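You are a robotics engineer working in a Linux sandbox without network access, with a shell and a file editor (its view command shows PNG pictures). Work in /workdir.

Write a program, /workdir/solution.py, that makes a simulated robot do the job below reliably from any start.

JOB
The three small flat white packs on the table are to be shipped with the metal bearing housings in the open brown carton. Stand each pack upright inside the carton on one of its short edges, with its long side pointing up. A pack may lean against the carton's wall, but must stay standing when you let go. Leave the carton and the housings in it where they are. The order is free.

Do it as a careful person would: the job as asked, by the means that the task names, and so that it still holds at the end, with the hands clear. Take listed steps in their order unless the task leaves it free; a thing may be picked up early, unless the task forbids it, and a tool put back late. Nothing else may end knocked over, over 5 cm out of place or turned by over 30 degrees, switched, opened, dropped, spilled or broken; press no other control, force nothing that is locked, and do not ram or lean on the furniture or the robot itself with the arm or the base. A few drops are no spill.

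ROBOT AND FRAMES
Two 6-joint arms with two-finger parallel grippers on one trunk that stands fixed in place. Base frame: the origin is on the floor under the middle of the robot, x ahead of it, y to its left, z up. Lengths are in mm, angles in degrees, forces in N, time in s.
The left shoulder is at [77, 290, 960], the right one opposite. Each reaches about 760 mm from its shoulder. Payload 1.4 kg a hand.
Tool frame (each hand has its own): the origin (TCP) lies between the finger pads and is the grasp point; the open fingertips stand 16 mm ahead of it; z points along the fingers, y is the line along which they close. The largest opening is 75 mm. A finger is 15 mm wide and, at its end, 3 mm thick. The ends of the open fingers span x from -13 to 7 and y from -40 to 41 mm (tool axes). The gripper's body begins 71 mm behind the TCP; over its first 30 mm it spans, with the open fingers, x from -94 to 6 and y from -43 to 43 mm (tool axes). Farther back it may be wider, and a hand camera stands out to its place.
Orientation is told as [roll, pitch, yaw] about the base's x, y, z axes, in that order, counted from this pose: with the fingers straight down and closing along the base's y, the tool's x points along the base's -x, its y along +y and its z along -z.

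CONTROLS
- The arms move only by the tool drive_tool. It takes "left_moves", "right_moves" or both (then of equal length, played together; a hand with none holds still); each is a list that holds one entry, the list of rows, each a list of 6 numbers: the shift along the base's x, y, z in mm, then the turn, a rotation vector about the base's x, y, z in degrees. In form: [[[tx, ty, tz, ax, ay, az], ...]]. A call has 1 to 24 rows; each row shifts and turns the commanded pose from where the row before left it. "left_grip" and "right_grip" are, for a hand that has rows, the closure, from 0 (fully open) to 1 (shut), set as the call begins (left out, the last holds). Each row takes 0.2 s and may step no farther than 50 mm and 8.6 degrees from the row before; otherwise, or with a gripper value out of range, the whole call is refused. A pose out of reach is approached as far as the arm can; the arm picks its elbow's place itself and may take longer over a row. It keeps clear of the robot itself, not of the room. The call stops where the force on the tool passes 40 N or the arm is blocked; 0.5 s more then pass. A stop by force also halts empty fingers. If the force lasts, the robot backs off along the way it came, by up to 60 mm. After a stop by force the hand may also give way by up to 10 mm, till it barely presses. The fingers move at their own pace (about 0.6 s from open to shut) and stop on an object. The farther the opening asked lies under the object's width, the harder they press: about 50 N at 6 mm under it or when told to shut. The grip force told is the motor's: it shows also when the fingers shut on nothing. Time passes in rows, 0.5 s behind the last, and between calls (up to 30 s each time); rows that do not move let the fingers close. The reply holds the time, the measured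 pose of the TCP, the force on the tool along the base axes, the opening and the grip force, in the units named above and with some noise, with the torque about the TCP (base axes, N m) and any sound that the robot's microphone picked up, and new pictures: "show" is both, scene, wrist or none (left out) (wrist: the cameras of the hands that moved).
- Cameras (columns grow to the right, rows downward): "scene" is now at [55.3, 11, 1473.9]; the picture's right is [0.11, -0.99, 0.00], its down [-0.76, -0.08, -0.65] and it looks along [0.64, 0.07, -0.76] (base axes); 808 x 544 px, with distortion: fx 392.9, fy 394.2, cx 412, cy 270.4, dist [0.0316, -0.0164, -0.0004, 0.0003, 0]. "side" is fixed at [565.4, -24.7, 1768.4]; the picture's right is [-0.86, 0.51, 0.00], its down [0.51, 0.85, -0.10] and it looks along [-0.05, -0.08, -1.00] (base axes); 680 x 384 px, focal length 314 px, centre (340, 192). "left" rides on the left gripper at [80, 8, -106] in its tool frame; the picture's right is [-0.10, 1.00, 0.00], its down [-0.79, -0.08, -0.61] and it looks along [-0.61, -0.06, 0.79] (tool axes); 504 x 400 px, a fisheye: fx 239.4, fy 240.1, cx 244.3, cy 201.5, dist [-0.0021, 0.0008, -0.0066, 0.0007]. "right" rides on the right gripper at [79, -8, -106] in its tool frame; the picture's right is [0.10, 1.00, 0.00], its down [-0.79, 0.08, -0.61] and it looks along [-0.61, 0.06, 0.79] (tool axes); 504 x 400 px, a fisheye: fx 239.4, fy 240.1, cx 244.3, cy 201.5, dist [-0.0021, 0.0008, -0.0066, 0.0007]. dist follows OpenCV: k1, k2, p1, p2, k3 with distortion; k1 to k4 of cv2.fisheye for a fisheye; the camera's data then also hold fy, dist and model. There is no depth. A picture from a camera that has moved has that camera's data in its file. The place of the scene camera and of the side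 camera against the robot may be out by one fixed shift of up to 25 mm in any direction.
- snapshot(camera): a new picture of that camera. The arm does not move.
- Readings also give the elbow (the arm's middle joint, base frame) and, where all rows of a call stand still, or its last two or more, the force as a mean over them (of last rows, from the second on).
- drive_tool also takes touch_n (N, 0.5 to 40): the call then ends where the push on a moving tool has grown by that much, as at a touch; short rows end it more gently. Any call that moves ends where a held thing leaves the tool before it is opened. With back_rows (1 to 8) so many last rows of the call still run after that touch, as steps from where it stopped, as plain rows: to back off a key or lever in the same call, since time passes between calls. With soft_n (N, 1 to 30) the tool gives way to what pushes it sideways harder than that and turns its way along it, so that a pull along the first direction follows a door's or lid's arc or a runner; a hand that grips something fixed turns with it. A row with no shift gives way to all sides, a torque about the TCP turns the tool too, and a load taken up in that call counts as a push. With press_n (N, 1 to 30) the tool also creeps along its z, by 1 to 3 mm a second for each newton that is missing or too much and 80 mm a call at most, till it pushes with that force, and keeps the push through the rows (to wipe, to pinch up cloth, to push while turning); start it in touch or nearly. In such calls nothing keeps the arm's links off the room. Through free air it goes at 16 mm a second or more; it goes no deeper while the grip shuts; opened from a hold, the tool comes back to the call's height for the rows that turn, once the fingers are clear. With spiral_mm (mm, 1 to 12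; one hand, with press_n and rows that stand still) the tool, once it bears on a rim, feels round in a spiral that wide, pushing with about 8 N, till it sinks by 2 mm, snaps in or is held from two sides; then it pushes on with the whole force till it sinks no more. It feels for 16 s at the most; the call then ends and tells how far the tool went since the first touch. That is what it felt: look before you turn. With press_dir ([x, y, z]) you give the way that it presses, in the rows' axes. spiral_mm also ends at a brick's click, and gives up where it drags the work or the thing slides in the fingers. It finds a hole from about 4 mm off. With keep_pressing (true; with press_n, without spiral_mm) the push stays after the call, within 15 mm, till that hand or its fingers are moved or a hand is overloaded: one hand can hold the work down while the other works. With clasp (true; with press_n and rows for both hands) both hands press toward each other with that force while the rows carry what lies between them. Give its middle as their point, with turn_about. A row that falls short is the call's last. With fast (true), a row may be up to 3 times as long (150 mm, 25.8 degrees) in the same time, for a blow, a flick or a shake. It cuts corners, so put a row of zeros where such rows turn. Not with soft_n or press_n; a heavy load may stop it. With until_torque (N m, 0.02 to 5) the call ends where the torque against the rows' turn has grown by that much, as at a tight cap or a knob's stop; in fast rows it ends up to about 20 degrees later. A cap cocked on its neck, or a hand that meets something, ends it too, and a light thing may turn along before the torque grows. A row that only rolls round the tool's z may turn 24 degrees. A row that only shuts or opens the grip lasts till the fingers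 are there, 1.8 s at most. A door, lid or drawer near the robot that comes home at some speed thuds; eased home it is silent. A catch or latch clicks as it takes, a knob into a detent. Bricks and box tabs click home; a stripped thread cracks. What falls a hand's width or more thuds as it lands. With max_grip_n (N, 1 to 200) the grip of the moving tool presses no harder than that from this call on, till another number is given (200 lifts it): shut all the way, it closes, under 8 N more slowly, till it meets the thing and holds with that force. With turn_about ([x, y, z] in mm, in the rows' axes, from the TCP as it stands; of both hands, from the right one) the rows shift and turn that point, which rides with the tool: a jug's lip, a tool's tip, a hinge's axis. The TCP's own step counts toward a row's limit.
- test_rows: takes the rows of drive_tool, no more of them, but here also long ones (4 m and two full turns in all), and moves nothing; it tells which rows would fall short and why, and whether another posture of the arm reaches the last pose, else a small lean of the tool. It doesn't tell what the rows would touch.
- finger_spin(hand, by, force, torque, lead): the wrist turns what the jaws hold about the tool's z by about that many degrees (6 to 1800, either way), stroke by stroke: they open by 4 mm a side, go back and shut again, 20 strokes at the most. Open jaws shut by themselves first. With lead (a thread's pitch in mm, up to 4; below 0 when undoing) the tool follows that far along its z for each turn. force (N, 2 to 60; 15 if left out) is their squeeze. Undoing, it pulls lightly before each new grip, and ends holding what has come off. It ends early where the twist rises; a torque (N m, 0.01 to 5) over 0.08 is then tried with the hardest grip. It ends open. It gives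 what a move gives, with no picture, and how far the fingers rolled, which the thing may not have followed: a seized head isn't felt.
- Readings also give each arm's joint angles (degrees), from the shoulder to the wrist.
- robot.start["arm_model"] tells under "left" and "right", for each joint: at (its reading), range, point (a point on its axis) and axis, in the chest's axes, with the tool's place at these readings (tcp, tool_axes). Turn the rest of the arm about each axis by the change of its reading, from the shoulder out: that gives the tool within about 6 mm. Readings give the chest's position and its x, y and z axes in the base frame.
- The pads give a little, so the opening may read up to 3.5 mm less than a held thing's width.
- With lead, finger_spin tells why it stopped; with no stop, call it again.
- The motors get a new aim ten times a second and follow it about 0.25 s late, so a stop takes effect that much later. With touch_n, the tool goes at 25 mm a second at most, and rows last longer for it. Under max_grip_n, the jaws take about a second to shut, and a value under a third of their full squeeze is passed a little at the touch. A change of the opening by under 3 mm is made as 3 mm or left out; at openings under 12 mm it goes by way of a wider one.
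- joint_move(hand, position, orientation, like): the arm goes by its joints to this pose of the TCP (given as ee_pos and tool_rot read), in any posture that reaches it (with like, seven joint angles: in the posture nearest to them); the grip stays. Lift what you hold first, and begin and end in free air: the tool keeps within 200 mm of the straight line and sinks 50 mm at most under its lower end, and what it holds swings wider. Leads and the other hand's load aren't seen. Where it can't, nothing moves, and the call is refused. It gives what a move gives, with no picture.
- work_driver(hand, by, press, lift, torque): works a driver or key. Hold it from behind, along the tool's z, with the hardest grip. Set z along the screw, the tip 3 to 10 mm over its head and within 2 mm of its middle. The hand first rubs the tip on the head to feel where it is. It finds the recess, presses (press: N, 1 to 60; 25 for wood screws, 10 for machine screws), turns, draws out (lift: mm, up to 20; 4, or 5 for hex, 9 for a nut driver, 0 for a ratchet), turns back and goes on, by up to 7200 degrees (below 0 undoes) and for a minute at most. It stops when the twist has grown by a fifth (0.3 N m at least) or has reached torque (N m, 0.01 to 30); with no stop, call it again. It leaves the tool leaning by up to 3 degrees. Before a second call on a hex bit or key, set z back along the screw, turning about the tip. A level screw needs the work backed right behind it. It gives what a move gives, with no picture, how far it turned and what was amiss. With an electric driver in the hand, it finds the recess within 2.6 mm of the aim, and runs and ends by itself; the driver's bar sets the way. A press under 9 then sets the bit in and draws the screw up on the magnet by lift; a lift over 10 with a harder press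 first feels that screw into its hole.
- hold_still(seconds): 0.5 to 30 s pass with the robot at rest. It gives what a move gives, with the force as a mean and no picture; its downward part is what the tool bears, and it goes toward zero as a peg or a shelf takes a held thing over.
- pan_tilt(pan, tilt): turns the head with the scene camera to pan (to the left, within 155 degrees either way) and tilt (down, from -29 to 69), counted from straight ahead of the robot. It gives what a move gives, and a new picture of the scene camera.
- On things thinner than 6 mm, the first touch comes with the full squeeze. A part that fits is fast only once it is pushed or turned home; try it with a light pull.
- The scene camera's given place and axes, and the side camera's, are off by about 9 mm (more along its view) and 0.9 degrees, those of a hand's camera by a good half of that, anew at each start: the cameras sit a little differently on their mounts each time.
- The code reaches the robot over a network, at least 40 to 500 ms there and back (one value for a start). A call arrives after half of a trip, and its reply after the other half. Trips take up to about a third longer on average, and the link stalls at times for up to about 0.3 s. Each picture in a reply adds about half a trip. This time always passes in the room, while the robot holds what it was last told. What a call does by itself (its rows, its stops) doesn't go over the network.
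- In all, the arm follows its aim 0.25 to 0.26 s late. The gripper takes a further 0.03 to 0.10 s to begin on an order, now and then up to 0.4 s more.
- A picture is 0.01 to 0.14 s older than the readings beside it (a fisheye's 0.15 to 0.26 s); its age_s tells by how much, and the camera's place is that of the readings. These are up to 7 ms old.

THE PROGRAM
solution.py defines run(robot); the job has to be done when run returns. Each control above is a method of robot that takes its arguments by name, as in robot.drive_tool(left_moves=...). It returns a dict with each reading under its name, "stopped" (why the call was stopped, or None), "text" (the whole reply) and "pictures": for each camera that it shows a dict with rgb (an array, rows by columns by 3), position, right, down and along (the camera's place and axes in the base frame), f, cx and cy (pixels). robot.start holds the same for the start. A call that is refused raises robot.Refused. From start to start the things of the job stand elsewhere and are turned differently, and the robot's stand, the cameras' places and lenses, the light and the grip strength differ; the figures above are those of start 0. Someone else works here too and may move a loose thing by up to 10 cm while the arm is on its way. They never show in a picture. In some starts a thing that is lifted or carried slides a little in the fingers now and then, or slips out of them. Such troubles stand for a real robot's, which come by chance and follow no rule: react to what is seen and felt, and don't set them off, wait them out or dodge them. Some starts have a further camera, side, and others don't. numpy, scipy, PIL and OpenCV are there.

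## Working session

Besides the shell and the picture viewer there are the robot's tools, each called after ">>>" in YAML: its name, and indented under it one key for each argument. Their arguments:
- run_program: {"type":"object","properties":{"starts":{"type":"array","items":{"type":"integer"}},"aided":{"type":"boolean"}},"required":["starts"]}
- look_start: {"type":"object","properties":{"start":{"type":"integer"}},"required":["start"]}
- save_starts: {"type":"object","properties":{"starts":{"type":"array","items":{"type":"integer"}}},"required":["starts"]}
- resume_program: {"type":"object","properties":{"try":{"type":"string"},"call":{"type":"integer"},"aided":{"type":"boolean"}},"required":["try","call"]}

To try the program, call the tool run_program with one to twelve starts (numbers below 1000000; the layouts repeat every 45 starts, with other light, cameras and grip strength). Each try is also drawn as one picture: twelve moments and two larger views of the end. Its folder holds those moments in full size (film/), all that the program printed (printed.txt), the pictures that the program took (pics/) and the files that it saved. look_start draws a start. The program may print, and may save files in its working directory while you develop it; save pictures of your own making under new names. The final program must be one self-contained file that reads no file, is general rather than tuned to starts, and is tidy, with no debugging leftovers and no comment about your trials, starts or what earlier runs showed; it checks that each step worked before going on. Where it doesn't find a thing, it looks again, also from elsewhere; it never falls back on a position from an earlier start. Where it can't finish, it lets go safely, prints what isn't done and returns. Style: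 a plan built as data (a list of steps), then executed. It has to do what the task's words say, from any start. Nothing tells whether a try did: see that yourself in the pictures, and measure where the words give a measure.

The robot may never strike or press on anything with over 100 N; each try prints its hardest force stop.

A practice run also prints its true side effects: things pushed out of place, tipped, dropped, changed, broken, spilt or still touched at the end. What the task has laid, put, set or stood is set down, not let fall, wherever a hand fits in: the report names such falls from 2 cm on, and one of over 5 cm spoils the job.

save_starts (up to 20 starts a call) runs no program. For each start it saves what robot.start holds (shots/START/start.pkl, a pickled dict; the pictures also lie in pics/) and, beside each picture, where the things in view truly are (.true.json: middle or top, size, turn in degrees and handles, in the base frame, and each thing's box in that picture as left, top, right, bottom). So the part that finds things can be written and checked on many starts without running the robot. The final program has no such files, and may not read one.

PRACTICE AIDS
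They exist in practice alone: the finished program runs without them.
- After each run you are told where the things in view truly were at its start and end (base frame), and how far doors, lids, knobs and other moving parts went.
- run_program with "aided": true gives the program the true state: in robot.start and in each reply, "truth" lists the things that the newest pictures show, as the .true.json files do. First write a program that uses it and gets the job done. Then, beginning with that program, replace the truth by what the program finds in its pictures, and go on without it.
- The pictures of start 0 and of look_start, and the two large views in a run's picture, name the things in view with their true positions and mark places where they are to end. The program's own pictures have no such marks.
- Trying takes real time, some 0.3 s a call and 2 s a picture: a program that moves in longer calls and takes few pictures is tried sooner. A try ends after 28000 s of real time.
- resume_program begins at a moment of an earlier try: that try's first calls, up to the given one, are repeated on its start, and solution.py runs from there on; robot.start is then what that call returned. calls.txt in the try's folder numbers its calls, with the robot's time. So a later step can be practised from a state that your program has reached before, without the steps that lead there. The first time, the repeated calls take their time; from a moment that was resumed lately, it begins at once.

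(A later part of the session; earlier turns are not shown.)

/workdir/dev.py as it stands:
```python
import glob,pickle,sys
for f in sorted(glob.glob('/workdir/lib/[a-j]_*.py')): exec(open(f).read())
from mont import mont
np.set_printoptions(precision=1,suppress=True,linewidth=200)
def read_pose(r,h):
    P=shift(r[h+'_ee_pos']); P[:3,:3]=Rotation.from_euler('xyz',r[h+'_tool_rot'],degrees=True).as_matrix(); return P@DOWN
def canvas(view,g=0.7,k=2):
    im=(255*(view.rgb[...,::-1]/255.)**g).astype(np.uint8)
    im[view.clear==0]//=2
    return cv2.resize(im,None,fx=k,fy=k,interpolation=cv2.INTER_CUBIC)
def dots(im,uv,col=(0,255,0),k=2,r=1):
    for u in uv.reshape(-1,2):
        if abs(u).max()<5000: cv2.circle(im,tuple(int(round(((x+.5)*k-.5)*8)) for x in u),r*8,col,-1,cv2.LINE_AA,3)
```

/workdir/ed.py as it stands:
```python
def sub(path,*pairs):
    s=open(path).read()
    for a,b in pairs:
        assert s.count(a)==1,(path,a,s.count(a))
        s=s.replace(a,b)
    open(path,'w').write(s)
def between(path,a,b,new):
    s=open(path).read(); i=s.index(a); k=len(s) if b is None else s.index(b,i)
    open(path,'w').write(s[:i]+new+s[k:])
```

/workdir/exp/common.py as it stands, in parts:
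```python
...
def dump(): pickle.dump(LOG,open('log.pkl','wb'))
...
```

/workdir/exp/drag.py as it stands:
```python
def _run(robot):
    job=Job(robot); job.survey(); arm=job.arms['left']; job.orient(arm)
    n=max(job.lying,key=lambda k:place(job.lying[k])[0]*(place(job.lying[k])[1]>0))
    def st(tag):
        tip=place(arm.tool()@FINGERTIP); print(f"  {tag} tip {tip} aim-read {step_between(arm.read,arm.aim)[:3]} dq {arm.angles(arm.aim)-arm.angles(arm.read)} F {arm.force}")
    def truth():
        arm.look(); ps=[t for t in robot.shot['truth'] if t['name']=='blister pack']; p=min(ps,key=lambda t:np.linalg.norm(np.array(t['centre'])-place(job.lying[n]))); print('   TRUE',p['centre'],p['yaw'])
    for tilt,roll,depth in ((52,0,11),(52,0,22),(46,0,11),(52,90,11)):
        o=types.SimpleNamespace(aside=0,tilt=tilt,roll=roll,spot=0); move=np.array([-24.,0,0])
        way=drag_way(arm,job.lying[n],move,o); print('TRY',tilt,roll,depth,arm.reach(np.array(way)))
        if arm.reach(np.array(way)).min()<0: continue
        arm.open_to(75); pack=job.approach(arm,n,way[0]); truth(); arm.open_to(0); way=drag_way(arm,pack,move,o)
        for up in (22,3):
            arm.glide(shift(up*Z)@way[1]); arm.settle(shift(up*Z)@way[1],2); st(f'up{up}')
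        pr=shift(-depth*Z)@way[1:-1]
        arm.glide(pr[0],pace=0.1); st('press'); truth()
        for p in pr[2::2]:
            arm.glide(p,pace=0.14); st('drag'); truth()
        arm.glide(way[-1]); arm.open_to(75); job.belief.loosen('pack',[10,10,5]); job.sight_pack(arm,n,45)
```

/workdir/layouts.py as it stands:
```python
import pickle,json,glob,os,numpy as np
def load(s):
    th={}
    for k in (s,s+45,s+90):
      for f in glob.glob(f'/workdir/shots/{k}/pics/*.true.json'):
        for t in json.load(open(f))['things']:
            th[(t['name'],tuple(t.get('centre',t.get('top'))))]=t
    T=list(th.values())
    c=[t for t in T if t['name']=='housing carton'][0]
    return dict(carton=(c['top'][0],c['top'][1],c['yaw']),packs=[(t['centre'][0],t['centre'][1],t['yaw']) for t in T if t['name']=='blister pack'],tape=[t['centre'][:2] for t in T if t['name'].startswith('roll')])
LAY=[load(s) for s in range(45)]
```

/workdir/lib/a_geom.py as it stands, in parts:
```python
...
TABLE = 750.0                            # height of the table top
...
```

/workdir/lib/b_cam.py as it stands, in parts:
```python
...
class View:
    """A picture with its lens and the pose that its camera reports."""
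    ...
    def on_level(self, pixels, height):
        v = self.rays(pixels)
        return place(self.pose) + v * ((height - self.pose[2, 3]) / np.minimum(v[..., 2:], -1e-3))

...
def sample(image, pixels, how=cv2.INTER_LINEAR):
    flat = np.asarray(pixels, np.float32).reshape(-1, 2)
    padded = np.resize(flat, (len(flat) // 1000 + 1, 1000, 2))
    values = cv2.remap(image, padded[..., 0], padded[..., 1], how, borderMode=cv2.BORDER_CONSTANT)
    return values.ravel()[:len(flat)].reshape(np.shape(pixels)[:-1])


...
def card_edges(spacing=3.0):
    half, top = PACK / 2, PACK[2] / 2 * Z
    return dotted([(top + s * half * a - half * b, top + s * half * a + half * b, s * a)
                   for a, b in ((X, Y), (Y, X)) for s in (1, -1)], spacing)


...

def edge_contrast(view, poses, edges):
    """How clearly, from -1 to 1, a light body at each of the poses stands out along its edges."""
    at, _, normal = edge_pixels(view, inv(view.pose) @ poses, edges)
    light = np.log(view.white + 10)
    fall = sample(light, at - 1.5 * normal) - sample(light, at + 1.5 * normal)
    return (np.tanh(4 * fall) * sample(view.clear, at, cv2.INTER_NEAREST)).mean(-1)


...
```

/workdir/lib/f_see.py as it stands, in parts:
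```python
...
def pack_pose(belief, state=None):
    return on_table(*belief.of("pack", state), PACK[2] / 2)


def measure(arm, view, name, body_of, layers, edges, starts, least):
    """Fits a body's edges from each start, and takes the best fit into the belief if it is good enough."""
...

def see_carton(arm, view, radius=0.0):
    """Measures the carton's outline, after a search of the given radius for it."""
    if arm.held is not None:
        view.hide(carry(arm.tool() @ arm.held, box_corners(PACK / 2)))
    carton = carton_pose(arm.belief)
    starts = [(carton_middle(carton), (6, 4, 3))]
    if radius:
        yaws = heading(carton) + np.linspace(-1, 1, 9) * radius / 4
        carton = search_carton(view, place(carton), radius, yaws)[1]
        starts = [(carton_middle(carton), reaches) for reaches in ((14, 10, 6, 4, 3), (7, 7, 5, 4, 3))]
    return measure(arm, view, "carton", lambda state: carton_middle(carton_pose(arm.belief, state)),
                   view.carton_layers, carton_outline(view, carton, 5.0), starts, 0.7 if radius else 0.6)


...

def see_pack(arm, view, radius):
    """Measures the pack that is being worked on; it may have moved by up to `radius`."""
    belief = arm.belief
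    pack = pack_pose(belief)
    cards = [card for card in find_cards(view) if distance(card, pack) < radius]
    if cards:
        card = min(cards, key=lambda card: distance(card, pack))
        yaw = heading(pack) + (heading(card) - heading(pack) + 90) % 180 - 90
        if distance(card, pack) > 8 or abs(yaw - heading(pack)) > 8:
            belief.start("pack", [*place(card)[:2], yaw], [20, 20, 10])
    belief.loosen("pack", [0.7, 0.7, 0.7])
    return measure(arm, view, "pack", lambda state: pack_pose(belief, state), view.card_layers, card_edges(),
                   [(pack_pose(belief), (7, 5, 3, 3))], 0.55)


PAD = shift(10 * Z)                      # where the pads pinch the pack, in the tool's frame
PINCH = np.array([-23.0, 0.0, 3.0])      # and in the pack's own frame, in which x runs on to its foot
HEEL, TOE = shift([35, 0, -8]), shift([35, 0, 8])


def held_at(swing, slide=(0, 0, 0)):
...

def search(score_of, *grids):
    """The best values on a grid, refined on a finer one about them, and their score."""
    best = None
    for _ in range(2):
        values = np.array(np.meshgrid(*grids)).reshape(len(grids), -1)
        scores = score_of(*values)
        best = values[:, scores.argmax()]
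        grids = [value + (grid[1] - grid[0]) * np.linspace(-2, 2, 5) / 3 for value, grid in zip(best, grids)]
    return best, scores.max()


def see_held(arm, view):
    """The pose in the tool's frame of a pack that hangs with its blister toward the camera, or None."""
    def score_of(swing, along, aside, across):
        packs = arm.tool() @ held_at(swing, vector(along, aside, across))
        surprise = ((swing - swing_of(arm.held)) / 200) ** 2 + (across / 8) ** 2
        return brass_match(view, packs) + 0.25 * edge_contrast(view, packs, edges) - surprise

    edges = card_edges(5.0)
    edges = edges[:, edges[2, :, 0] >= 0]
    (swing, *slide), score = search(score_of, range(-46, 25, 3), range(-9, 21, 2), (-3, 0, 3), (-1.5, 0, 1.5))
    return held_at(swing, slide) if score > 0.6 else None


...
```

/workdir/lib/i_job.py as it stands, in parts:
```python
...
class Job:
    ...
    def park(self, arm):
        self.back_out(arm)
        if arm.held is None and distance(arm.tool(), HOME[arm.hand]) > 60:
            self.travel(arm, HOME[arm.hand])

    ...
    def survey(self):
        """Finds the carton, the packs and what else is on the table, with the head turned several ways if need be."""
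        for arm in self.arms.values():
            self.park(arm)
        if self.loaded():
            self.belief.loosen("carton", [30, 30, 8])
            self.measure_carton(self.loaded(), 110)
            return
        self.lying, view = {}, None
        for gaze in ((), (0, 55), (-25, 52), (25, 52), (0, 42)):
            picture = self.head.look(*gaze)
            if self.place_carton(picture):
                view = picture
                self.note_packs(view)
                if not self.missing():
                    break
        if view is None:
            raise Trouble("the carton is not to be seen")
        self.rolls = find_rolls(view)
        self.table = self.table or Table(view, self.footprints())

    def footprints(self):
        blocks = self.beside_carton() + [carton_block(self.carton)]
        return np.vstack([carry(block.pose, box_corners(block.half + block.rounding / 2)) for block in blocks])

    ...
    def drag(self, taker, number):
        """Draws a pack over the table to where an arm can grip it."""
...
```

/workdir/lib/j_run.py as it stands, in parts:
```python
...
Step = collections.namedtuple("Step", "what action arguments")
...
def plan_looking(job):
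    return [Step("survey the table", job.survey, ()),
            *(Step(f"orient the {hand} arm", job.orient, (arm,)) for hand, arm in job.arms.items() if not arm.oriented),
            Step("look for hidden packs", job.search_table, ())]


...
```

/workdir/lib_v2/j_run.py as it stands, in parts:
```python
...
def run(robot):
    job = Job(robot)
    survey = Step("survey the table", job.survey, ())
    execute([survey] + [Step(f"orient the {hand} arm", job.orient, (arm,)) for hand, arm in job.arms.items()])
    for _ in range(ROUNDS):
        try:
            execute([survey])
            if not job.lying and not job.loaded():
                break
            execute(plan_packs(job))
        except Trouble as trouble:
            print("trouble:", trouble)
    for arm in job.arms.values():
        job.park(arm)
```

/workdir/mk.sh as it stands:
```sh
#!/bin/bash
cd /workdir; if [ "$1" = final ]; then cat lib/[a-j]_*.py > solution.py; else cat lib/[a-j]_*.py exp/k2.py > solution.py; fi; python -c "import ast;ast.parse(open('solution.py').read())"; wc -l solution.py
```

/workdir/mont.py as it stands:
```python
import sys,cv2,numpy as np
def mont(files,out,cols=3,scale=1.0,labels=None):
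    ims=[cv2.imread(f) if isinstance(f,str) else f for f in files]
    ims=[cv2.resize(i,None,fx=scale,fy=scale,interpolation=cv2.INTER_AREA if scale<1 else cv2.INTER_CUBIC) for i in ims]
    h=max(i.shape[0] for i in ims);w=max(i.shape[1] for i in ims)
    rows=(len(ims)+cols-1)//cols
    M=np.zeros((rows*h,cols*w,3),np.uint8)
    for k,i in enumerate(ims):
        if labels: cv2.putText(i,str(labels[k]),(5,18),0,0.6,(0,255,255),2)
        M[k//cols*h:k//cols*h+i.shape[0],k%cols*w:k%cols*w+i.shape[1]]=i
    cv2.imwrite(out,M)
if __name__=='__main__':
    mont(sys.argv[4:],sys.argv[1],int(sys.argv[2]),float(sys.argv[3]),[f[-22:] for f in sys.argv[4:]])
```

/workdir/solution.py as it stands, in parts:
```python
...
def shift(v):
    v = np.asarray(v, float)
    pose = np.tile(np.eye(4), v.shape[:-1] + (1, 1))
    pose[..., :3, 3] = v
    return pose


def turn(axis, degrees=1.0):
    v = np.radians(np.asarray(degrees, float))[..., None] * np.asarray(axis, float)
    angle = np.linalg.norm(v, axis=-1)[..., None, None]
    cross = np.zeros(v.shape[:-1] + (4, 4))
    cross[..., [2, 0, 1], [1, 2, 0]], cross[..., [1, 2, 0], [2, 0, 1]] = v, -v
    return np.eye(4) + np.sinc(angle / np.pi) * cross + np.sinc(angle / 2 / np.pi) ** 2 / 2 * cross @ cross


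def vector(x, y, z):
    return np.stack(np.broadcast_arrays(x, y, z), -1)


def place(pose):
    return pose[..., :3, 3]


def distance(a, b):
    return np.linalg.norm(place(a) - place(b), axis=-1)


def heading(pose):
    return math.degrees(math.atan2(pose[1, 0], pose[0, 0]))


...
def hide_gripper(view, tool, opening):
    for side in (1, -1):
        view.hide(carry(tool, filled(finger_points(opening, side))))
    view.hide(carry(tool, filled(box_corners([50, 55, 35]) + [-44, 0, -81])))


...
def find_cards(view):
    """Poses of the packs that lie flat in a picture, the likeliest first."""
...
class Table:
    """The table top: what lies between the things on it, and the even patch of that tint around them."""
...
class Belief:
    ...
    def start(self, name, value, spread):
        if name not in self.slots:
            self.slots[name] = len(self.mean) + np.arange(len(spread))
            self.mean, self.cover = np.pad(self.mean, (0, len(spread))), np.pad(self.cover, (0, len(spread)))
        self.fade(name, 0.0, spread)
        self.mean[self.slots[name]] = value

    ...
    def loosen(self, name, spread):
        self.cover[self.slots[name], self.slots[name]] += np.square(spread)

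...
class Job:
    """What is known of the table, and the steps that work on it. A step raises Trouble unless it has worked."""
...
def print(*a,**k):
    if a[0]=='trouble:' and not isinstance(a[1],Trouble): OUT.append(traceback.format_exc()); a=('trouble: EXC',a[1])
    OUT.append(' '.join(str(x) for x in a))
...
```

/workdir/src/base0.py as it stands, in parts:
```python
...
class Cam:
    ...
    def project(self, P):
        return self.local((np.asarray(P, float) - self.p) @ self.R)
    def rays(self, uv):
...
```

>>> run_program:
  starts: [61]
  aided: true

```text
start 61: the program ran to its end; ended at 24 s after 16 calls; force stops 0; side effects: none; picture: runs/023_start61/film.png
truly, at the start (base frame, mm): blister pack middle [701.0, -260.0, 758.0], turned 162.0 degrees; housing carton top [638.0, -90.0, 753.0], turned -167.0 degrees; blister pack middle [754.0, 150.0, 758.0], turned -90.0 degrees; blister pack middle [664.0, 243.0, 758.0], turned -83.0 degrees; bearing in the bearing housing middle [570.0, -78.0, 776.0], slid to 0.0 (shut 0.0, open 7.0); roll of hazard tape middle [559.0, 325.0, 774.0], turned -90.0 degrees; bearing housing middle [570.0, -78.0, 763.0], turned -165.0 degrees; bearing in the bearing housing middle [629.0, -64.0, 776.0], slid to 0.0 (shut 0.0, open 7.0); bearing in the bearing housing middle [583.0, -135.0, 776.0], slid to 0.0 (shut 0.0, open 7.0); bearing housing middle [629.0, -64.0, 763.0], turned -166.0 degrees; bearing housing middle [583.0, -135.0, 763.0], turned -168.0 degrees; open carton middle [638.0, -90.0, 806.0], turned -167.0 degrees; bearing in the bearing housing middle [648.0, -116.0, 776.0], slid to 0.0 (shut 0.0, open 7.0); bearing housing middle [648.0, -116.0, 763.0], turned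 -166.0 degrees; bearing in the bearing housing middle [699.0, -50.0, 776.0], slid to 0.0 (shut 0.0, open 7.0)
truly, at the end (base frame, mm): blister pack middle [701.0, -260.0, 758.0], turned 162.0 degrees; housing carton top [638.0, -90.0, 753.0], turned -167.0 degrees; blister pack middle [754.0, 150.0, 758.0], turned -90.0 degrees; blister pack middle [664.0, 243.0, 758.0], turned -83.0 degrees; bearing in the bearing housing middle [699.0, -50.0, 776.0], slid to 0.0 (shut 0.0, open 7.0); bearing housing middle [699.0, -50.0, 763.0], turned -169.0 degrees; bearing in the bearing housing middle [629.0, -64.0, 776.0], slid to 0.0 (shut 0.0, open 7.0); bearing housing middle [629.0, -64.0, 763.0], turned -166.0 degrees; bearing in the bearing housing middle [706.0, -102.0, 776.0], slid to 0.0 (shut 0.0, open 7.0); bearing housing middle [706.0, -102.0, 763.0], turned -166.0 degrees; open carton middle [638.0, -90.0, 806.0], turned -167.0 degrees; roll of hazard tape middle [559.0, 325.0, 774.0], turned -90.0 degrees; bearing in the bearing housing middle [648.0, -116.0, 776.0], slid to 0.0 (shut 0.0, open 7.0); bearing housing middle [648.0, -116.0, 763.0], turned -166.0 degrees; bearing in the bearing housing middle [570.0, -78.0, 776.0], slid to 0.0 (shut 0.0, open 7.0); bearing housing middle [570.0, -78.0, 763.0], turned -165.0 degrees
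truly, parts that move: bearing in the bearing housing slides from 0 (shut) to 7 (open) mm: 0 at the start, 0 to 0 on the way, 0 at the end
trouble: CRASH
done []
```

```bash
cd /workdir && tail -14 runs/023_start61/log.txt | cut -c1-200
```

```text
  File "solution.py", line 1871, in _run
    arm.open_to(75); pack=job.approach(arm,n,way[0]); truth(); arm.open_to(0); way=drag_way(arm,pack,move,o)
                          ~~~~~~~~~~~~^^^^^^^^^^^^^^
  File "solution.py", line 1437, in approach
    pack = self.sight_pack(arm, number, 110)
  File "solution.py", line 1429, in sight_pack
    arm.fail("does not see the pack where it was")
    ~~~~~~~~^^^^^^^^^^^^^^^^^^^^^^^^^^^^^^^^^^^^^^
  File "solution.py", line 578, in fail
    raise Trouble(f"the {self.hand} hand {how}")
<run_path>.Trouble: the left hand does not see the pack where it was

trouble: CRASH
done []
```

```bash
cd /workdir && head -14 runs/023_start61/log.txt | cut -c1-200; cat sl.py; python sl.py runs/023_start61 2 0.8 -1
```

```text
  [0] carton 0.83 (14,) [652.  -89.4  14.1]
  tips True [-0.3 -0.9 -4.9  0.  -0.   0. ]
  [1] carton 0.97 (70,) [647.1 -80.2  14.1]
  [2] carton 0.75 (25,) [650.5 -73.5  13.8]
  [3] carton 0.68  [650.6 -71.2  13.7]
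  housings [(-61, 26), (-60, -34), (2, 26), (10, -32), (71, -31)]
TRY 52 0 11 [-15.2 -15.2 -15.2 -15.2 -15.2   2.   -2. ]
TRY 52 0 22 [-15.2 -15.2 -15.2 -15.2 -15.2   2.   -2. ]
TRY 46 0 11 [-15.2 -15.2 -15.2 -15.2 -15.2 -15.2 -15.2]
TRY 52 90 11 [ 9.1  7.7 13.7 18.7 23.  26.9 27.7]
  [4] pack 0.00 [768.1 145.7  91.4] est(c) [165.7 182.8   8. ] true-est [ 1.4 25.   0. ] tilt 0
Traceback (most recent call last):
  File "solution.py", line 1848, in run
    try: _run(spy)
from dev import *
L=pickle.load(open(sys.argv[1]+'/log.pkl','rb')); idx=[int(i) for i in sys.argv[4:]] or range(len(L)); ims=[]
for i in idx:
    l=L[i]; v=View(l['pic']); v.pose=l['cam']; im=canvas(v)
    if l.get('carton') is not None: dots(im,v.project(carry(carton_middle(l['carton']),carton_outline(v,l['carton'],10)[0])),r=2)
    if l.get('held') is not None: dots(im,v.project(carry(l['tool']@l['held'],card_edges(6)[0])),(0,0,255),r=2)
    elif l.get('pack') is not None: dots(im,v.project(carry(l['pack'],card_edges(6)[0])),(255,0,255),r=2)
    ims.append(im[:600,100:900] if v.fisheye else im)
mont(ims,'v/a.png',int(sys.argv[2]),float(sys.argv[3]),[f"{i} {L[i]['tag']}" for i in idx])
```

View /workdir/v/a.png

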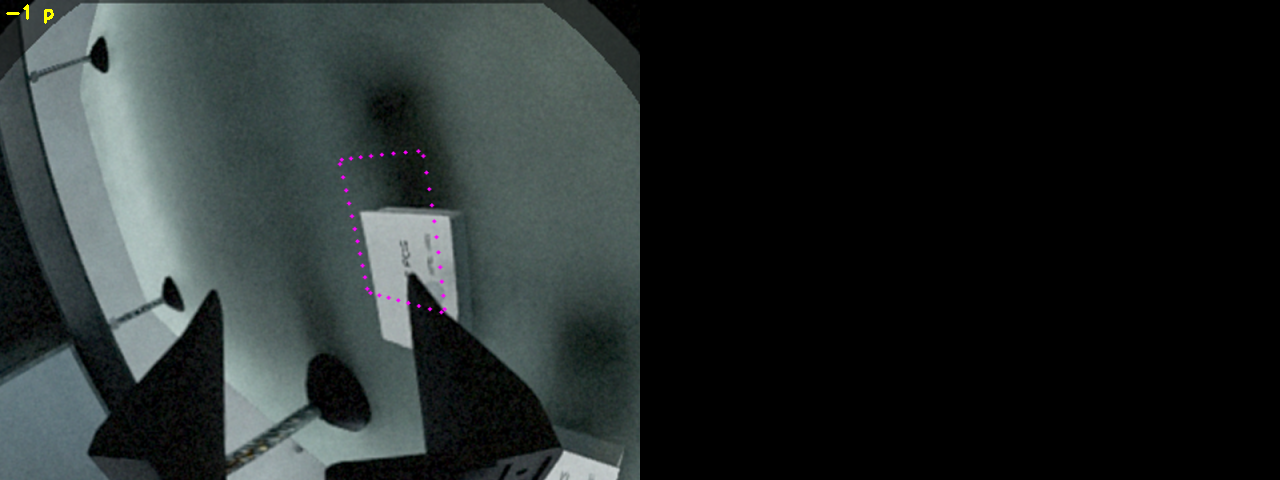

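```bash
cd /workdir && python - <<'E'
from ed import *
sub('lib/b_cam.py',("def edge_contrast(view, poses, edges):","def edge_contrast(view, poses, edges, width=1.5):"),
 ("sample(light, at - 1.5 * normal) - sample(light, at + 1.5 * normal)","sample(light, at - width * normal) - sample(light, at + width * normal)"))
s=open('lib/f_see.py').read(); i=s.index('def search(score_of'); k=s.index('def see_held'); srch=s[i:k]; s=s[:i]+s[k:]
i=s.index('def see_carton'); s=s[:i]+srch+s[i:]; open('lib/f_see.py','w').write(s)
between('lib/f_see.py','def see_pack(','\n\nPAD = ','''def see_pack(arm, view, radius):
    """Measures the pack that is being worked on; it may have moved by up to `radius`, and be partly hidden."""
    def score_of(x, y, yaw):
        return edge_contrast(view, pack @ shift(vector(x, y, 0)) @ turn(Z, yaw), card_edges(8.0), 4.0)

    belief = arm.belief
    pack = pack_pose(belief)
    cards = [card for card in find_cards(view) if distance(card, pack) < radius]
    if not cards:
        grid = np.arange(-1, 1.01, 1 / 12) * min(radius, 48)
        (x, y, yaw), score = search(score_of, grid, grid, range(-12, 13, 4))
        cards = [pack @ shift([x, y, 0]) @ turn(Z, yaw)] if score > 0.45 else [pack]
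    card = min(cards, key=lambda card: distance(card, pack))
    yaw = heading(pack) + (heading(card) - heading(pack) + 90) % 180 - 90
    if distance(card, pack) > 5 or abs(yaw - heading(pack)) > 6:
        belief.start("pack", [*place(card)[:2], yaw], [20, 20, 10])
    belief.loosen("pack", [0.7, 0.7, 0.7])
    return measure(arm, view, "pack", lambda state: pack_pose(belief, state), view.card_layers, card_edges(),
                   [(pack_pose(belief), (7, 5, 3, 3))], 0.55)
''')
sub('lib/j_run.py',("""    return [Step("survey the table", job.survey, ()),
            *(Step(f"orient the {hand} arm", job.orient, (arm,)) for hand, arm in job.arms.items() if not arm.oriented),
            Step("look for hidden packs", job.search_table, ())]
""","""    survey = Step("survey the table", job.survey, ())
    orient = [Step(f"orient the {hand} arm", job.orient, (arm,)) for hand, arm in job.arms.items() if not arm.oriented]
    return [survey, *orient, *([survey] if orient else []), Step("look for hidden packs", job.search_table, ())]
"""))
sub('lib/i_job.py',("        self.table = self.table or Table(view, self.footprints())\n","        if not self.standing:\n            self.table = Table(view, self.footprints())\n"))
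sub('exp/drag.py',("job.orient(arm)\n","job.orient(arm); job.survey()\n"),("((52,0,11),(52,0,22),(46,0,11),(52,90,11))","((52,90,11),(52,0,11),(52,0,22),(46,0,11),(46,0,22))"))
E
python - <<'E'
from dev import *
l=pickle.load(open('runs/023_start61/log.pkl','rb'))[-1]; v=View(l['pic']); v.pose=l['cam']; hide_gripper(v,l['tool'],75); pack=l['pack']
import time; t=time.time(); grid=np.arange(-1,1.01,1/12)*48
print(search(lambda x,y,yaw:edge_contrast(v, pack @ shift(vector(x, y, 0)) @ turn(Z, yaw), card_edges(8.0), 4.0),grid,grid,range(-12,13,4)),time.time()-t)
E
./mk.sh; cat exp/drag.py >> solution.py
```

```text
(array([25.3,  6.7, -1.3]), np.float32(0.7141215)) 0.05084848403930664
1865 solution.py
```

>>> run_program:
  starts: [61]
  aided: true

```text
start 61: the program ran to its end; ended at 89 s after 75 calls; force stops 0; side effects: none; picture: runs/024_start61/film.png
truly, at the start (base frame, mm): blister pack middle [701.0, -260.0, 758.0], turned 162.0 degrees; housing carton top [638.0, -90.0, 753.0], turned -167.0 degrees; blister pack middle [754.0, 150.0, 758.0], turned -90.0 degrees; blister pack middle [664.0, 243.0, 758.0], turned -83.0 degrees; bearing in the bearing housing middle [570.0, -78.0, 776.0], slid to 0.0 (shut 0.0, open 7.0); roll of hazard tape middle [559.0, 325.0, 774.0], turned -90.0 degrees; bearing housing middle [570.0, -78.0, 763.0], turned -165.0 degrees; bearing in the bearing housing middle [629.0, -64.0, 776.0], slid to 0.0 (shut 0.0, open 7.0); bearing in the bearing housing middle [583.0, -135.0, 776.0], slid to 0.0 (shut 0.0, open 7.0); bearing housing middle [629.0, -64.0, 763.0], turned -166.0 degrees; bearing housing middle [583.0, -135.0, 763.0], turned -168.0 degrees; open carton middle [638.0, -90.0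, 806.0], turned -167.0 degrees; bearing in the bearing housing middle [648.0, -116.0, 776.0], slid to 0.0 (shut 0.0, open 7.0); bearing housing middle [648.0, -116.0, 763.0], turned -166.0 degrees; bearing in the bearing housing middle [699.0, -50.0, 776.0], slid to 0.0 (shut 0.0, open 7.0)
truly, at the end (base frame, mm): blister pack middle [701.0, -260.0, 758.0], turned 162.0 degrees; housing carton top [638.0, -90.0, 753.0], turned -167.0 degrees; blister pack middle [737.0, 152.0, 758.0], turned -82.0 degrees; blister pack middle [664.0, 243.0, 758.0], turned -83.0 degrees; bearing in the bearing housing middle [699.0, -50.0, 776.0], slid to 0.0 (shut 0.0, open 7.0); bearing housing middle [699.0, -50.0, 763.0], turned -169.0 degrees; roll of hazard tape middle [559.0, 325.0, 774.0], turned -90.0 degrees; bearing in the bearing housing middle [629.0, -64.0, 776.0], slid to 0.0 (shut 0.0, open 7.0); bearing housing middle [629.0, -64.0, 763.0], turned -166.0 degrees; open carton middle [638.0, -90.0, 806.0], turned -167.0 degrees; bearing in the bearing housing middle [706.0, -102.0, 776.0], slid to 0.0 (shut 0.0, open 7.0); bearing housing middle [706.0, -102.0, 763.0], turned -166.0 degrees; bearing in the bearing housing middle [570.0, -78.0, 776.0], slid to 0.0 (shut 0.0, open 7.0); bearing housing middle [570.0, -78.0, 763.0], turned -165.0 degrees; bearing in the bearing housing middle [648.0, -116.0, 776.0], slid to 0.0 (shut 0.0, open 7.0); bearing housing middle [648.0, -116.0, 763.0], turned -166.0 degrees
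truly, parts that move: bearing in the bearing housing slides from 0 (shut) to 7 (open) mm: 0 at the start, 0 to 0 on the way, 0 at the end
done []
```

```bash
cd /workdir && sed -n '/TRY/,$p' runs/024_start61/log.txt | sed -E 's/est\(c\).*true-est//; s/ +/ /g; s/\[ /[/g' | cut -c1-170
```

```text
TRY 52 90 11 [11.7 10.5 16. 20.6 24.7 27.9 27.9]
 [5] pack 1.00 [757.7 165.8 90.1] [6. 1.5 0. ] tilt 0
 TRUE [754.0, 150.0, 758.0] -90.0
 up22 tip [755.4 165.4 784.6] aim-read [-1.4 2.6 -6.9] dq [-0.3 0.7 -0.4 0.5 -0.4 0.2] F [9.4 -0.3 -0.8]
 up3 tip [757. 166.8 769. ] aim-read [1.2 1.4 -4.3] dq [-0.2 1. -0.9 -0.1 -0.4 0.3] F [-7.7 0.5 2.5]
 press tip [762.5 162.6 765.9] aim-read [-4. -1.1 -14.1] dq [0.1 1.4 -0.5 0.4 -0.3 -0. ] F [-8.1 1.2 3. ]
 TRUE [756.0, 150.0, 758.0] -90.0
 drag tip [753.8 167.4 765.8] aim-read [-5.9 2.2 -6.4] dq [-0.1 -0.4 0.7 1.8 0.2 -0.4] F [0.5 0.3 0.3]
 TRUE [748.0, 152.0, 758.0] -86.0
 drag tip [740.4 165.1 765.8] aim-read [-7.5 -1.2 -8.8] dq [0.2 -0.2 0.6 2.1 0.2 -0.4] F [6.8 -1. -1.5]
 TRUE [737.0, 152.0, 758.0] -82.0
 [6] pack 0.99 [740.2 168.1 98.4] [4.9 1.3 0. ] tilt 0
TRY 52 0 11 [9.5 11.8 17. 21.5 25.5 29.1 27.6]
 [7] pack 1.00 [740.5 168.9 98.3] [3.1 -0.3 0. ] tilt 0
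 TRUE [737.0, 152.0, 758.0] -82.0
 up22 tip [742.8 169.7 792.1] aim-read [-1.4 0.6 -5.9] dq [-0.1 0.5 -0. 0.1 -0.1 0.3] F [-4.2 0.8 1.9]
 up3 tip [739. 168.7 769.3] aim-read [-0.9 -1.4 -8. ] dq [0.2 0.8 0.2 -0.8 0.4 0.2] F [3. 0.2 0.4]
 press tip [746.7 166.4 766. ] aim-read [-4.5 0.6 -14.8] dq [0.1 1.2 -0. 0.2 0.4 0.2] F [-7.6 1.7 3.5]
 TRUE [737.0, 152.0, 758.0] -82.0
 drag tip [737.1 167.3 766.4] aim-read [-7.4 -0.5 -7.1] dq [0.3 -0.3 1.1 1.1 0.5 0.4] F [7.1 -0.9 -0.3]
 TRUE [737.0, 152.0, 758.0] -82.0
 drag tip [724.7 167.4 766. ] aim-read [-10.4 0.2 -11.4] dq [0.2 -0. 0.9 1.9 0.1 0.4] F [10.6 -1.2 -1. ]
 TRUE [737.0, 152.0, 758.0] -82.0
 [8] pack 1.00 [740.6 170.5 98.7] [2.6 -2.1 0. ] tilt 0
TRY 52 0 22 [9.6 12. 17.2 21.6 25.6 29.3 27.8]
 [9] pack 1.00 [741.4 171.4 98.7] [1.2 -3. 0. ] tilt 0
 TRUE [737.0, 152.0, 758.0] -82.0
 up22 tip [740.7 168.7 788.2] aim-read [3.9 -2.1 13.2] dq [0. -0.3 -1.9 1.2 -0.2 0.2] F [6.5 -1.7 -1.2]
 up3 tip [740. 169.3 765.5] aim-read [-3. -0.5 -9.5] dq [0. 1.1 -0.9 0.9 -0.4 -0.3] F [-0.9 0.9 1.2]
 press tip [753.5 169.2 764.7] aim-read [-10.1 3.4 -26.5] dq [-0.1 1.9 0.1 1.3 -0. 0.2] F [-0.8 -0.6 2.4]
 TRUE [737.0, 152.0, 758.0] -82.0
 drag tip [743.2 169. 765.1] aim-read [-12.1 0.2 -16.4] dq [0.2 0.4 0.5 2.7 0.1 0.2] F [8.1 -1.4 0.2]
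 TRUE [737.0, 152.0, 758.0] -82.0
 drag tip [730.1 167. 764.8] aim-read [-12.2 0.3 -17.3] dq [0.2 0.6 0.4 2.7 -0.1 0.2] F [5.4 -0.4 1. ]
 TRUE [737.0, 152.0, 758.0] -82.0
 [10] pack 1.00 [740.8 171.3 98.9] [1.8 -3.3 0. ] tilt 0
TRY 46 0 11 [-15.2 -15.2 -15.2 -1.2 7.3 13.3 9.5]
TRY 46 0 22 [-15.2 -15.2 -15.2 -1.2 7.3 13.3 9.5]
done []
```

```bash
cd /workdir && python - <<'E'
import re,glob,numpy as np
for f in sorted(glob.glob('runs/0[12]*/log.txt')):
    L=open(f).read().split('\n')
    for i,l in enumerate(L):
        if 'plan_drag' in l and 'press=' in l:
            l=re.sub(r'np\.(float|int)64|[()]','',l); p=l[l.index('press='):]
            g=lambda k:float((re.search(k+r'=(-?[\d.]+)',p) or [0,0])[1])
            nx=[x for x in L[i+1:i+7] if '] pack' in x][:2]
            if len(nx)<2: continue
            print(f[5:-8],'tilt',g('tilt'),'roll',g('roll'),'spot',g('spot'),'x-dip',round(np.degrees(np.arcsin(np.sin(np.radians(g('tilt')))*np.cos(np.radians(g('roll')))))),re.search(r'move=\[[^\]]*\]',l)[0][5:],nx[1].split()[2])
E
```

```text
019_start2 tilt 28.0 roll 0.0 spot 0.0 x-dip 28 [ 9.1 33.8  0. ] 1.00
019_start2 tilt 28.0 roll 0.0 spot 0.0 x-dip 28 [-40.   69.3   0. ] 1.00
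020_start16 tilt 40.0 roll -30.0 spot 0.0 x-dip 34 [-20.   0.   0.] 1.00
020_start16 tilt 22.0 roll -90.0 spot 0.0 x-dip 0 [-207.7  -55.6    0. ] 1.00
020_start16 tilt 46.0 roll -90.0 spot 0.0 x-dip 0 [-186.2 -107.5    0. ] 0.00
020_start16 tilt 46.0 roll 90.0 spot 0.0 x-dip 0 [-222.2  -59.5    0. ] 0.00
020_start16 tilt 46.0 roll 60.0 spot 0.0 x-dip 21 [-160.2  -92.5    0. ] 0.00
020_start16 tilt 40.0 roll -90.0 spot 0.0 x-dip 0 [-230.    0.    0.] 1.00
020_start17 tilt 10.0 roll 30.0 spot 0.0 x-dip 9 [17.5 30.3  0. ] 1.00
020_start7 tilt 22.0 roll 90.0 spot 0.0 x-dip 0 [-35.4  35.4   0. ] 1.00
020_start7 tilt 22.0 roll 0.0 spot 0.0 x-dip 22 [-55.   95.3   0. ] 1.00
022_start52 tilt 31.0 roll 0.0 spot 0.0 x-dip 31 [ 5.2 19.3  0. ] 1.00
022_start52 tilt 34.0 roll 0.0 spot 0.0 x-dip 34 [-10.   17.3   0. ] 1.00
022_start52 tilt 25.0 roll -90.0 spot 0.0 x-dip 0 [ 5.2 19.3  0. ] 1.00
022_start52 tilt 22.0 roll 0.0 spot 0.0 x-dip 22 [-60.  103.9   0. ] 1.00
022_start61 tilt 25.0 roll -90.0 spot 0.0 x-dip 0 [-231.8  -62.1    0. ] 1.00
022_start61 tilt 55.0 roll 30.0 spot 3.0 x-dip 45 [-300.    0.    0.] 0.00
022_start61 tilt 55.0 roll -30.0 spot 3.0 x-dip 45 [-280.    0.    0.] 0.00
022_start61 tilt 55.0 roll 30.0 spot 3.0 x-dip 45 [-300.    0.    0.] 0.00
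022_start61 tilt 55.0 roll -30.0 spot 3.0 x-dip 45 [-300.    0.    0.] 0.00
022_start61 tilt 55.0 roll 30.0 spot 3.0 x-dip 45 [-300.    0.    0.] 0.00
022_start61 tilt 55.0 roll -30.0 spot 1.0 x-dip 45 [-300.    0.    0.] 0.00
022_start61 tilt 55.0 roll 30.0 spot 3.0 x-dip 45 [-300.    0.    0.] 0.00
022_start61 tilt 55.0 roll 30.0 spot 3.0 x-dip 45 [-300.    0.    0.] 0.00
022_start61 tilt 55.0 roll -30.0 spot 3.0 x-dip 45 [-300.    0.    0.] 0.00
022_start61 tilt 55.0 roll 30.0 spot 3.0 x-dip 45 [-300.    0.    0.] 0.00
022_start61 tilt 55.0 roll -30.0 spot 1.0 x-dip 45 [-300.    0.    0.] 0.00
022_start61 tilt 55.0 roll 30.0 spot 3.0 x-dip 45 [-300.    0.    0.] 0.00
022_start61 tilt 55.0 roll -30.0 spot 3.0 x-dip 45 [-300.    0.    0.] 0.00
022_start61 tilt 55.0 roll 30.0 spot 3.0 x-dip 45 [-300.    0.    0.] 0.00
022_start67 tilt 40.0 roll -45.0 spot 0.0 x-dip 27 [ 52. -30.   0.] 1.00
022_start68 tilt 28.0 roll 0.0 spot 0.0 x-dip 28 [ 60.  103.9   0. ] 1.00
022_start84 tilt 52.0 roll 0.0 spot 1.0 x-dip 52 [-46.6 173.9   0. ] 0.00
022_start84 tilt 46.0 roll -15.0 spot 1.0 x-dip 44 [-46.6 173.9   0. ] 0.00
022_start84 tilt 43.0 roll 15.0 spot 1.0 x-dip 41 [-51.8 193.2   0. ] 0.00
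022_start84 tilt 46.0 roll -15.0 spot 1.0 x-dip 44 [-51.8 193.2   0. ] 0.00
```

```bash
cd /workdir && python - <<'E'
from t15 import *
def V(k,c): return View(pickle.load(open(f'shots/{k}/start.pkl','rb'))['pictures'][c])
def tri(a,pa,b,pb):
    A=np.zeros((3,3)); r=np.zeros(3)
    for v,p in ((a,pa),(b,pb)):
        d=v.rays(np.array(p,float)); M=np.eye(3)-np.outer(d,d); A+=M; r+=M@place(v.pose)
    return np.linalg.solve(A,r)
s,t=V(44,'scene'),V(44,'side')
print('plate corner',tri(s,(440,178),t,(447,59)),'button',tri(s,(422,151),t,(437,24)),'foot R',tri(s,(414,214),t,(410,66)),'foot L',tri(s,(257,228),t,(258,20)))
print('feet',s.on_level(np.array([(414,214),(257,228)]),755),'table corners',s.on_level(np.array([(492,374),(142,416),(441,192)]),750))
print('plate left, box left top',s.on_level(np.array([(205,202),(295,192),(390,178)]),890),t.on_level(np.array([(447,59),(294,3)]),890))
s,t=V(23,'scene'),V(23,'side')
print(23,'button',t.on_level(np.array((520,343.)),960),'feet',t.on_level(np.array([(470,326),(510,96)]),755),s.on_level(np.array((415,179.)),755))
print('edges',t.on_level(np.array([(242,327),(430,377),(206,243),(280,2),(360,2),(512,35)]),750),'plate',t.on_level(np.array([(465,360),(505,125)]),890))
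E
```

```text
plate corner [ 814.1 -191.2  923.7] button [ 850.3 -143.2  983.9] foot R [ 850.1 -121.7  777.1] foot L [850.7 336.5 770.9]
feet [[ 876.9 -120.5  755. ]
 [ 870.9  352.7  755. ]] table corners [[ 343.9 -223.   750. ]
 [ 346.7  493.4  750. ]
 [ 980.8 -224.7  750. ]]
plate left, box left top [[833.2 431.8 890. ]
 [848.7 205.7 890. ]
 [880.9 -52.5 890. ]] [[ 832.3 -205.2  890. ]
 [ 856.7  205.9  890. ]]
23 button [ 499.3 -663.2  960. ] feet [[ 501.  -633.9  755. ]
 [ 834.1 -304.1  755. ]] [ 846.4 -325.6  755. ]
edges [[ 150.6 -425.9  750. ]
 [ 392.7 -668.8  750. ]
 [ 163.4 -256.   750. ]
 [ 541.3  140.2  750. ]
 [ 691.7   50.1  750. ]
 [ 927.4 -188.3  750. ]] plate [[ 435.3 -654.1  890. ]
 [ 712.8 -377.7  890. ]]
```

```bash
cd /workdir && cat > exp/park.py <<'E'

def _run(robot):
    job=Job(robot); job.survey(); P=[robot.shot['pictures']['scene']]
    P.append(robot.pan_tilt(pan=float(np.degrees(np.arctan2(*place(job.carton)[1::-1]))),tilt=48)['pictures']['scene'])
    pickle.dump((P,job.carton,job.lying,job.rolls),open('park.pkl','wb'))
E
./mk.sh; cat exp/park.py >> solution.py
```

```text
1865 solution.py
```

>>> run_program:
  starts: [113]
  aided: true

```text
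start 113: the program ran to its end; ended at 7 s after 4 calls; force stops 0; side effects: none; picture: runs/025_start113/film.png
truly, at the start (base frame, mm): blister pack middle [312.0, -521.0, 758.0], turned 152.0 degrees; housing carton top [465.0, -405.0, 753.0], turned -124.0 degrees; blister pack middle [699.0, -345.0, 758.0], turned -135.0 degrees; blister pack middle [540.0, -195.0, 758.0], turned 76.0 degrees; bearing in the bearing housing middle [406.0, -441.0, 776.0], slid to 0.0 (shut 0.0, open 7.0); bearing housing middle [406.0, -441.0, 763.0], turned -123.0 degrees; open carton middle [465.0, -405.0, 806.0], turned -124.0 degrees; bearing in the bearing housing middle [441.0, -392.0, 776.0], slid to 0.0 (shut 0.0, open 7.0); bearing in the bearing housing middle [454.0, -475.0, 776.0], slid to 0.0 (shut 0.0, open 7.0); bearing housing middle [441.0, -392.0, 763.0], turned -124.0 degrees; bearing housing middle [454.0, -475.0, 763.0], turned -125.0 degrees; servo press left start button middle [497.0, -655.0, 960.0], slid to -0.0 (shut 0.0, open 5.0); bearing in the bearing housing middle [489.0, -417.0, 776.0], slid to 0.0 (shut 0.0, open 7.0); bearing housing middle [489.0, -417.0, 763.0], turned -124.0 degrees; bearing in the bearing housing middle [483.0, -334.0, 776.0], slid to 0.0 (shut 0.0, open 7.0); bearing housing middle [483.0, -334.0, 763.0], turned -126.0 degrees
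truly, at the end (base frame, mm): blister pack middle [312.0, -521.0, 758.0], turned 152.0 degrees; housing carton top [465.0, -405.0, 753.0], turned -124.0 degrees; blister pack middle [699.0, -345.0, 758.0], turned -135.0 degrees; blister pack middle [540.0, -195.0, 758.0], turned 76.0 degrees; bearing in the bearing housing middle [406.0, -441.0, 776.0], slid to 0.0 (shut 0.0, open 7.0); bearing housing middle [406.0, -441.0, 763.0], turned -123.0 degrees; open carton middle [465.0, -405.0, 806.0], turned -124.0 degrees; bearing in the bearing housing middle [441.0, -392.0, 776.0], slid to 0.0 (shut 0.0, open 7.0); bearing in the bearing housing middle [454.0, -475.0, 776.0], slid to 0.0 (shut 0.0, open 7.0); bearing housing middle [441.0, -392.0, 763.0], turned -124.0 degrees; bearing housing middle [454.0, -475.0, 763.0], turned -125.0 degrees; servo press left start button middle [497.0, -655.0, 960.0], slid to -0.0 (shut 0.0, open 5.0); bearing in the bearing housing middle [489.0, -417.0, 776.0], slid to 0.0 (shut 0.0, open 7.0); bearing housing middle [489.0, -417.0, 763.0], turned -124.0 degrees; bearing in the bearing housing middle [483.0, -334.0, 776.0], slid to 0.0 (shut 0.0, open 7.0); bearing housing middle [483.0, -334.0, 763.0], turned -126.0 degrees
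truly, parts that move: bearing in the bearing housing slides from 0 (shut) to 7 (open) mm: 0 at the start, 0 to 0 on the way, 0 at the end; servo press left start button slides from 0 (shut) to 5 (open) mm: -0 at the start, -0 to -0 on the way, -0 at the end
done []
```

```bash
cd /workdir && python - <<'E'
from dev import *
P,C,ly,ro=pickle.load(open('runs/025_start113/park.pkl','rb')); v=View(P[0]); g=vector(*np.mgrid[1100:0:-2,300:-900:-2],TABLE); px=v.project(g)
im=np.dstack([sample(v.rgb[...,c],px) for c in (2,1,0)]); im=(255*(im/255)**.7).astype(np.uint8)
mont([canvas(v,.7,1),im],'v/a.png',2,0.9); print(place(C),[place(p) for p in ly.values()],ro)
E
```

```text
[ 476.1 -414.   750. ] [array([ 321.5, -526.5,  758. ]), array([ 557.6, -203.9,  758. ]), array([ 716.6, -358.7,  758. ])] [((714.5316162109375, -93.154052734375), np.float64(51.159217834472656)), ((246.19354248046875, 239.31924438476562), np.float64(48.0)), ((290.9959411621094, 282.61358642578125), np.float64(48.0)), ((335.1709899902344, 325.3744812011719), np.float64(48.0)), ((379.4853820800781, 368.1381530761719), np.float64(48.0)), ((424.281982421875, 411.8870849609375), np.float64(48.0)), ((467.040771484375, 452.864013671875), np.float64(48.0)), ((207.2751007080078, 200.98374938964844), np.float64(48.0))]
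```

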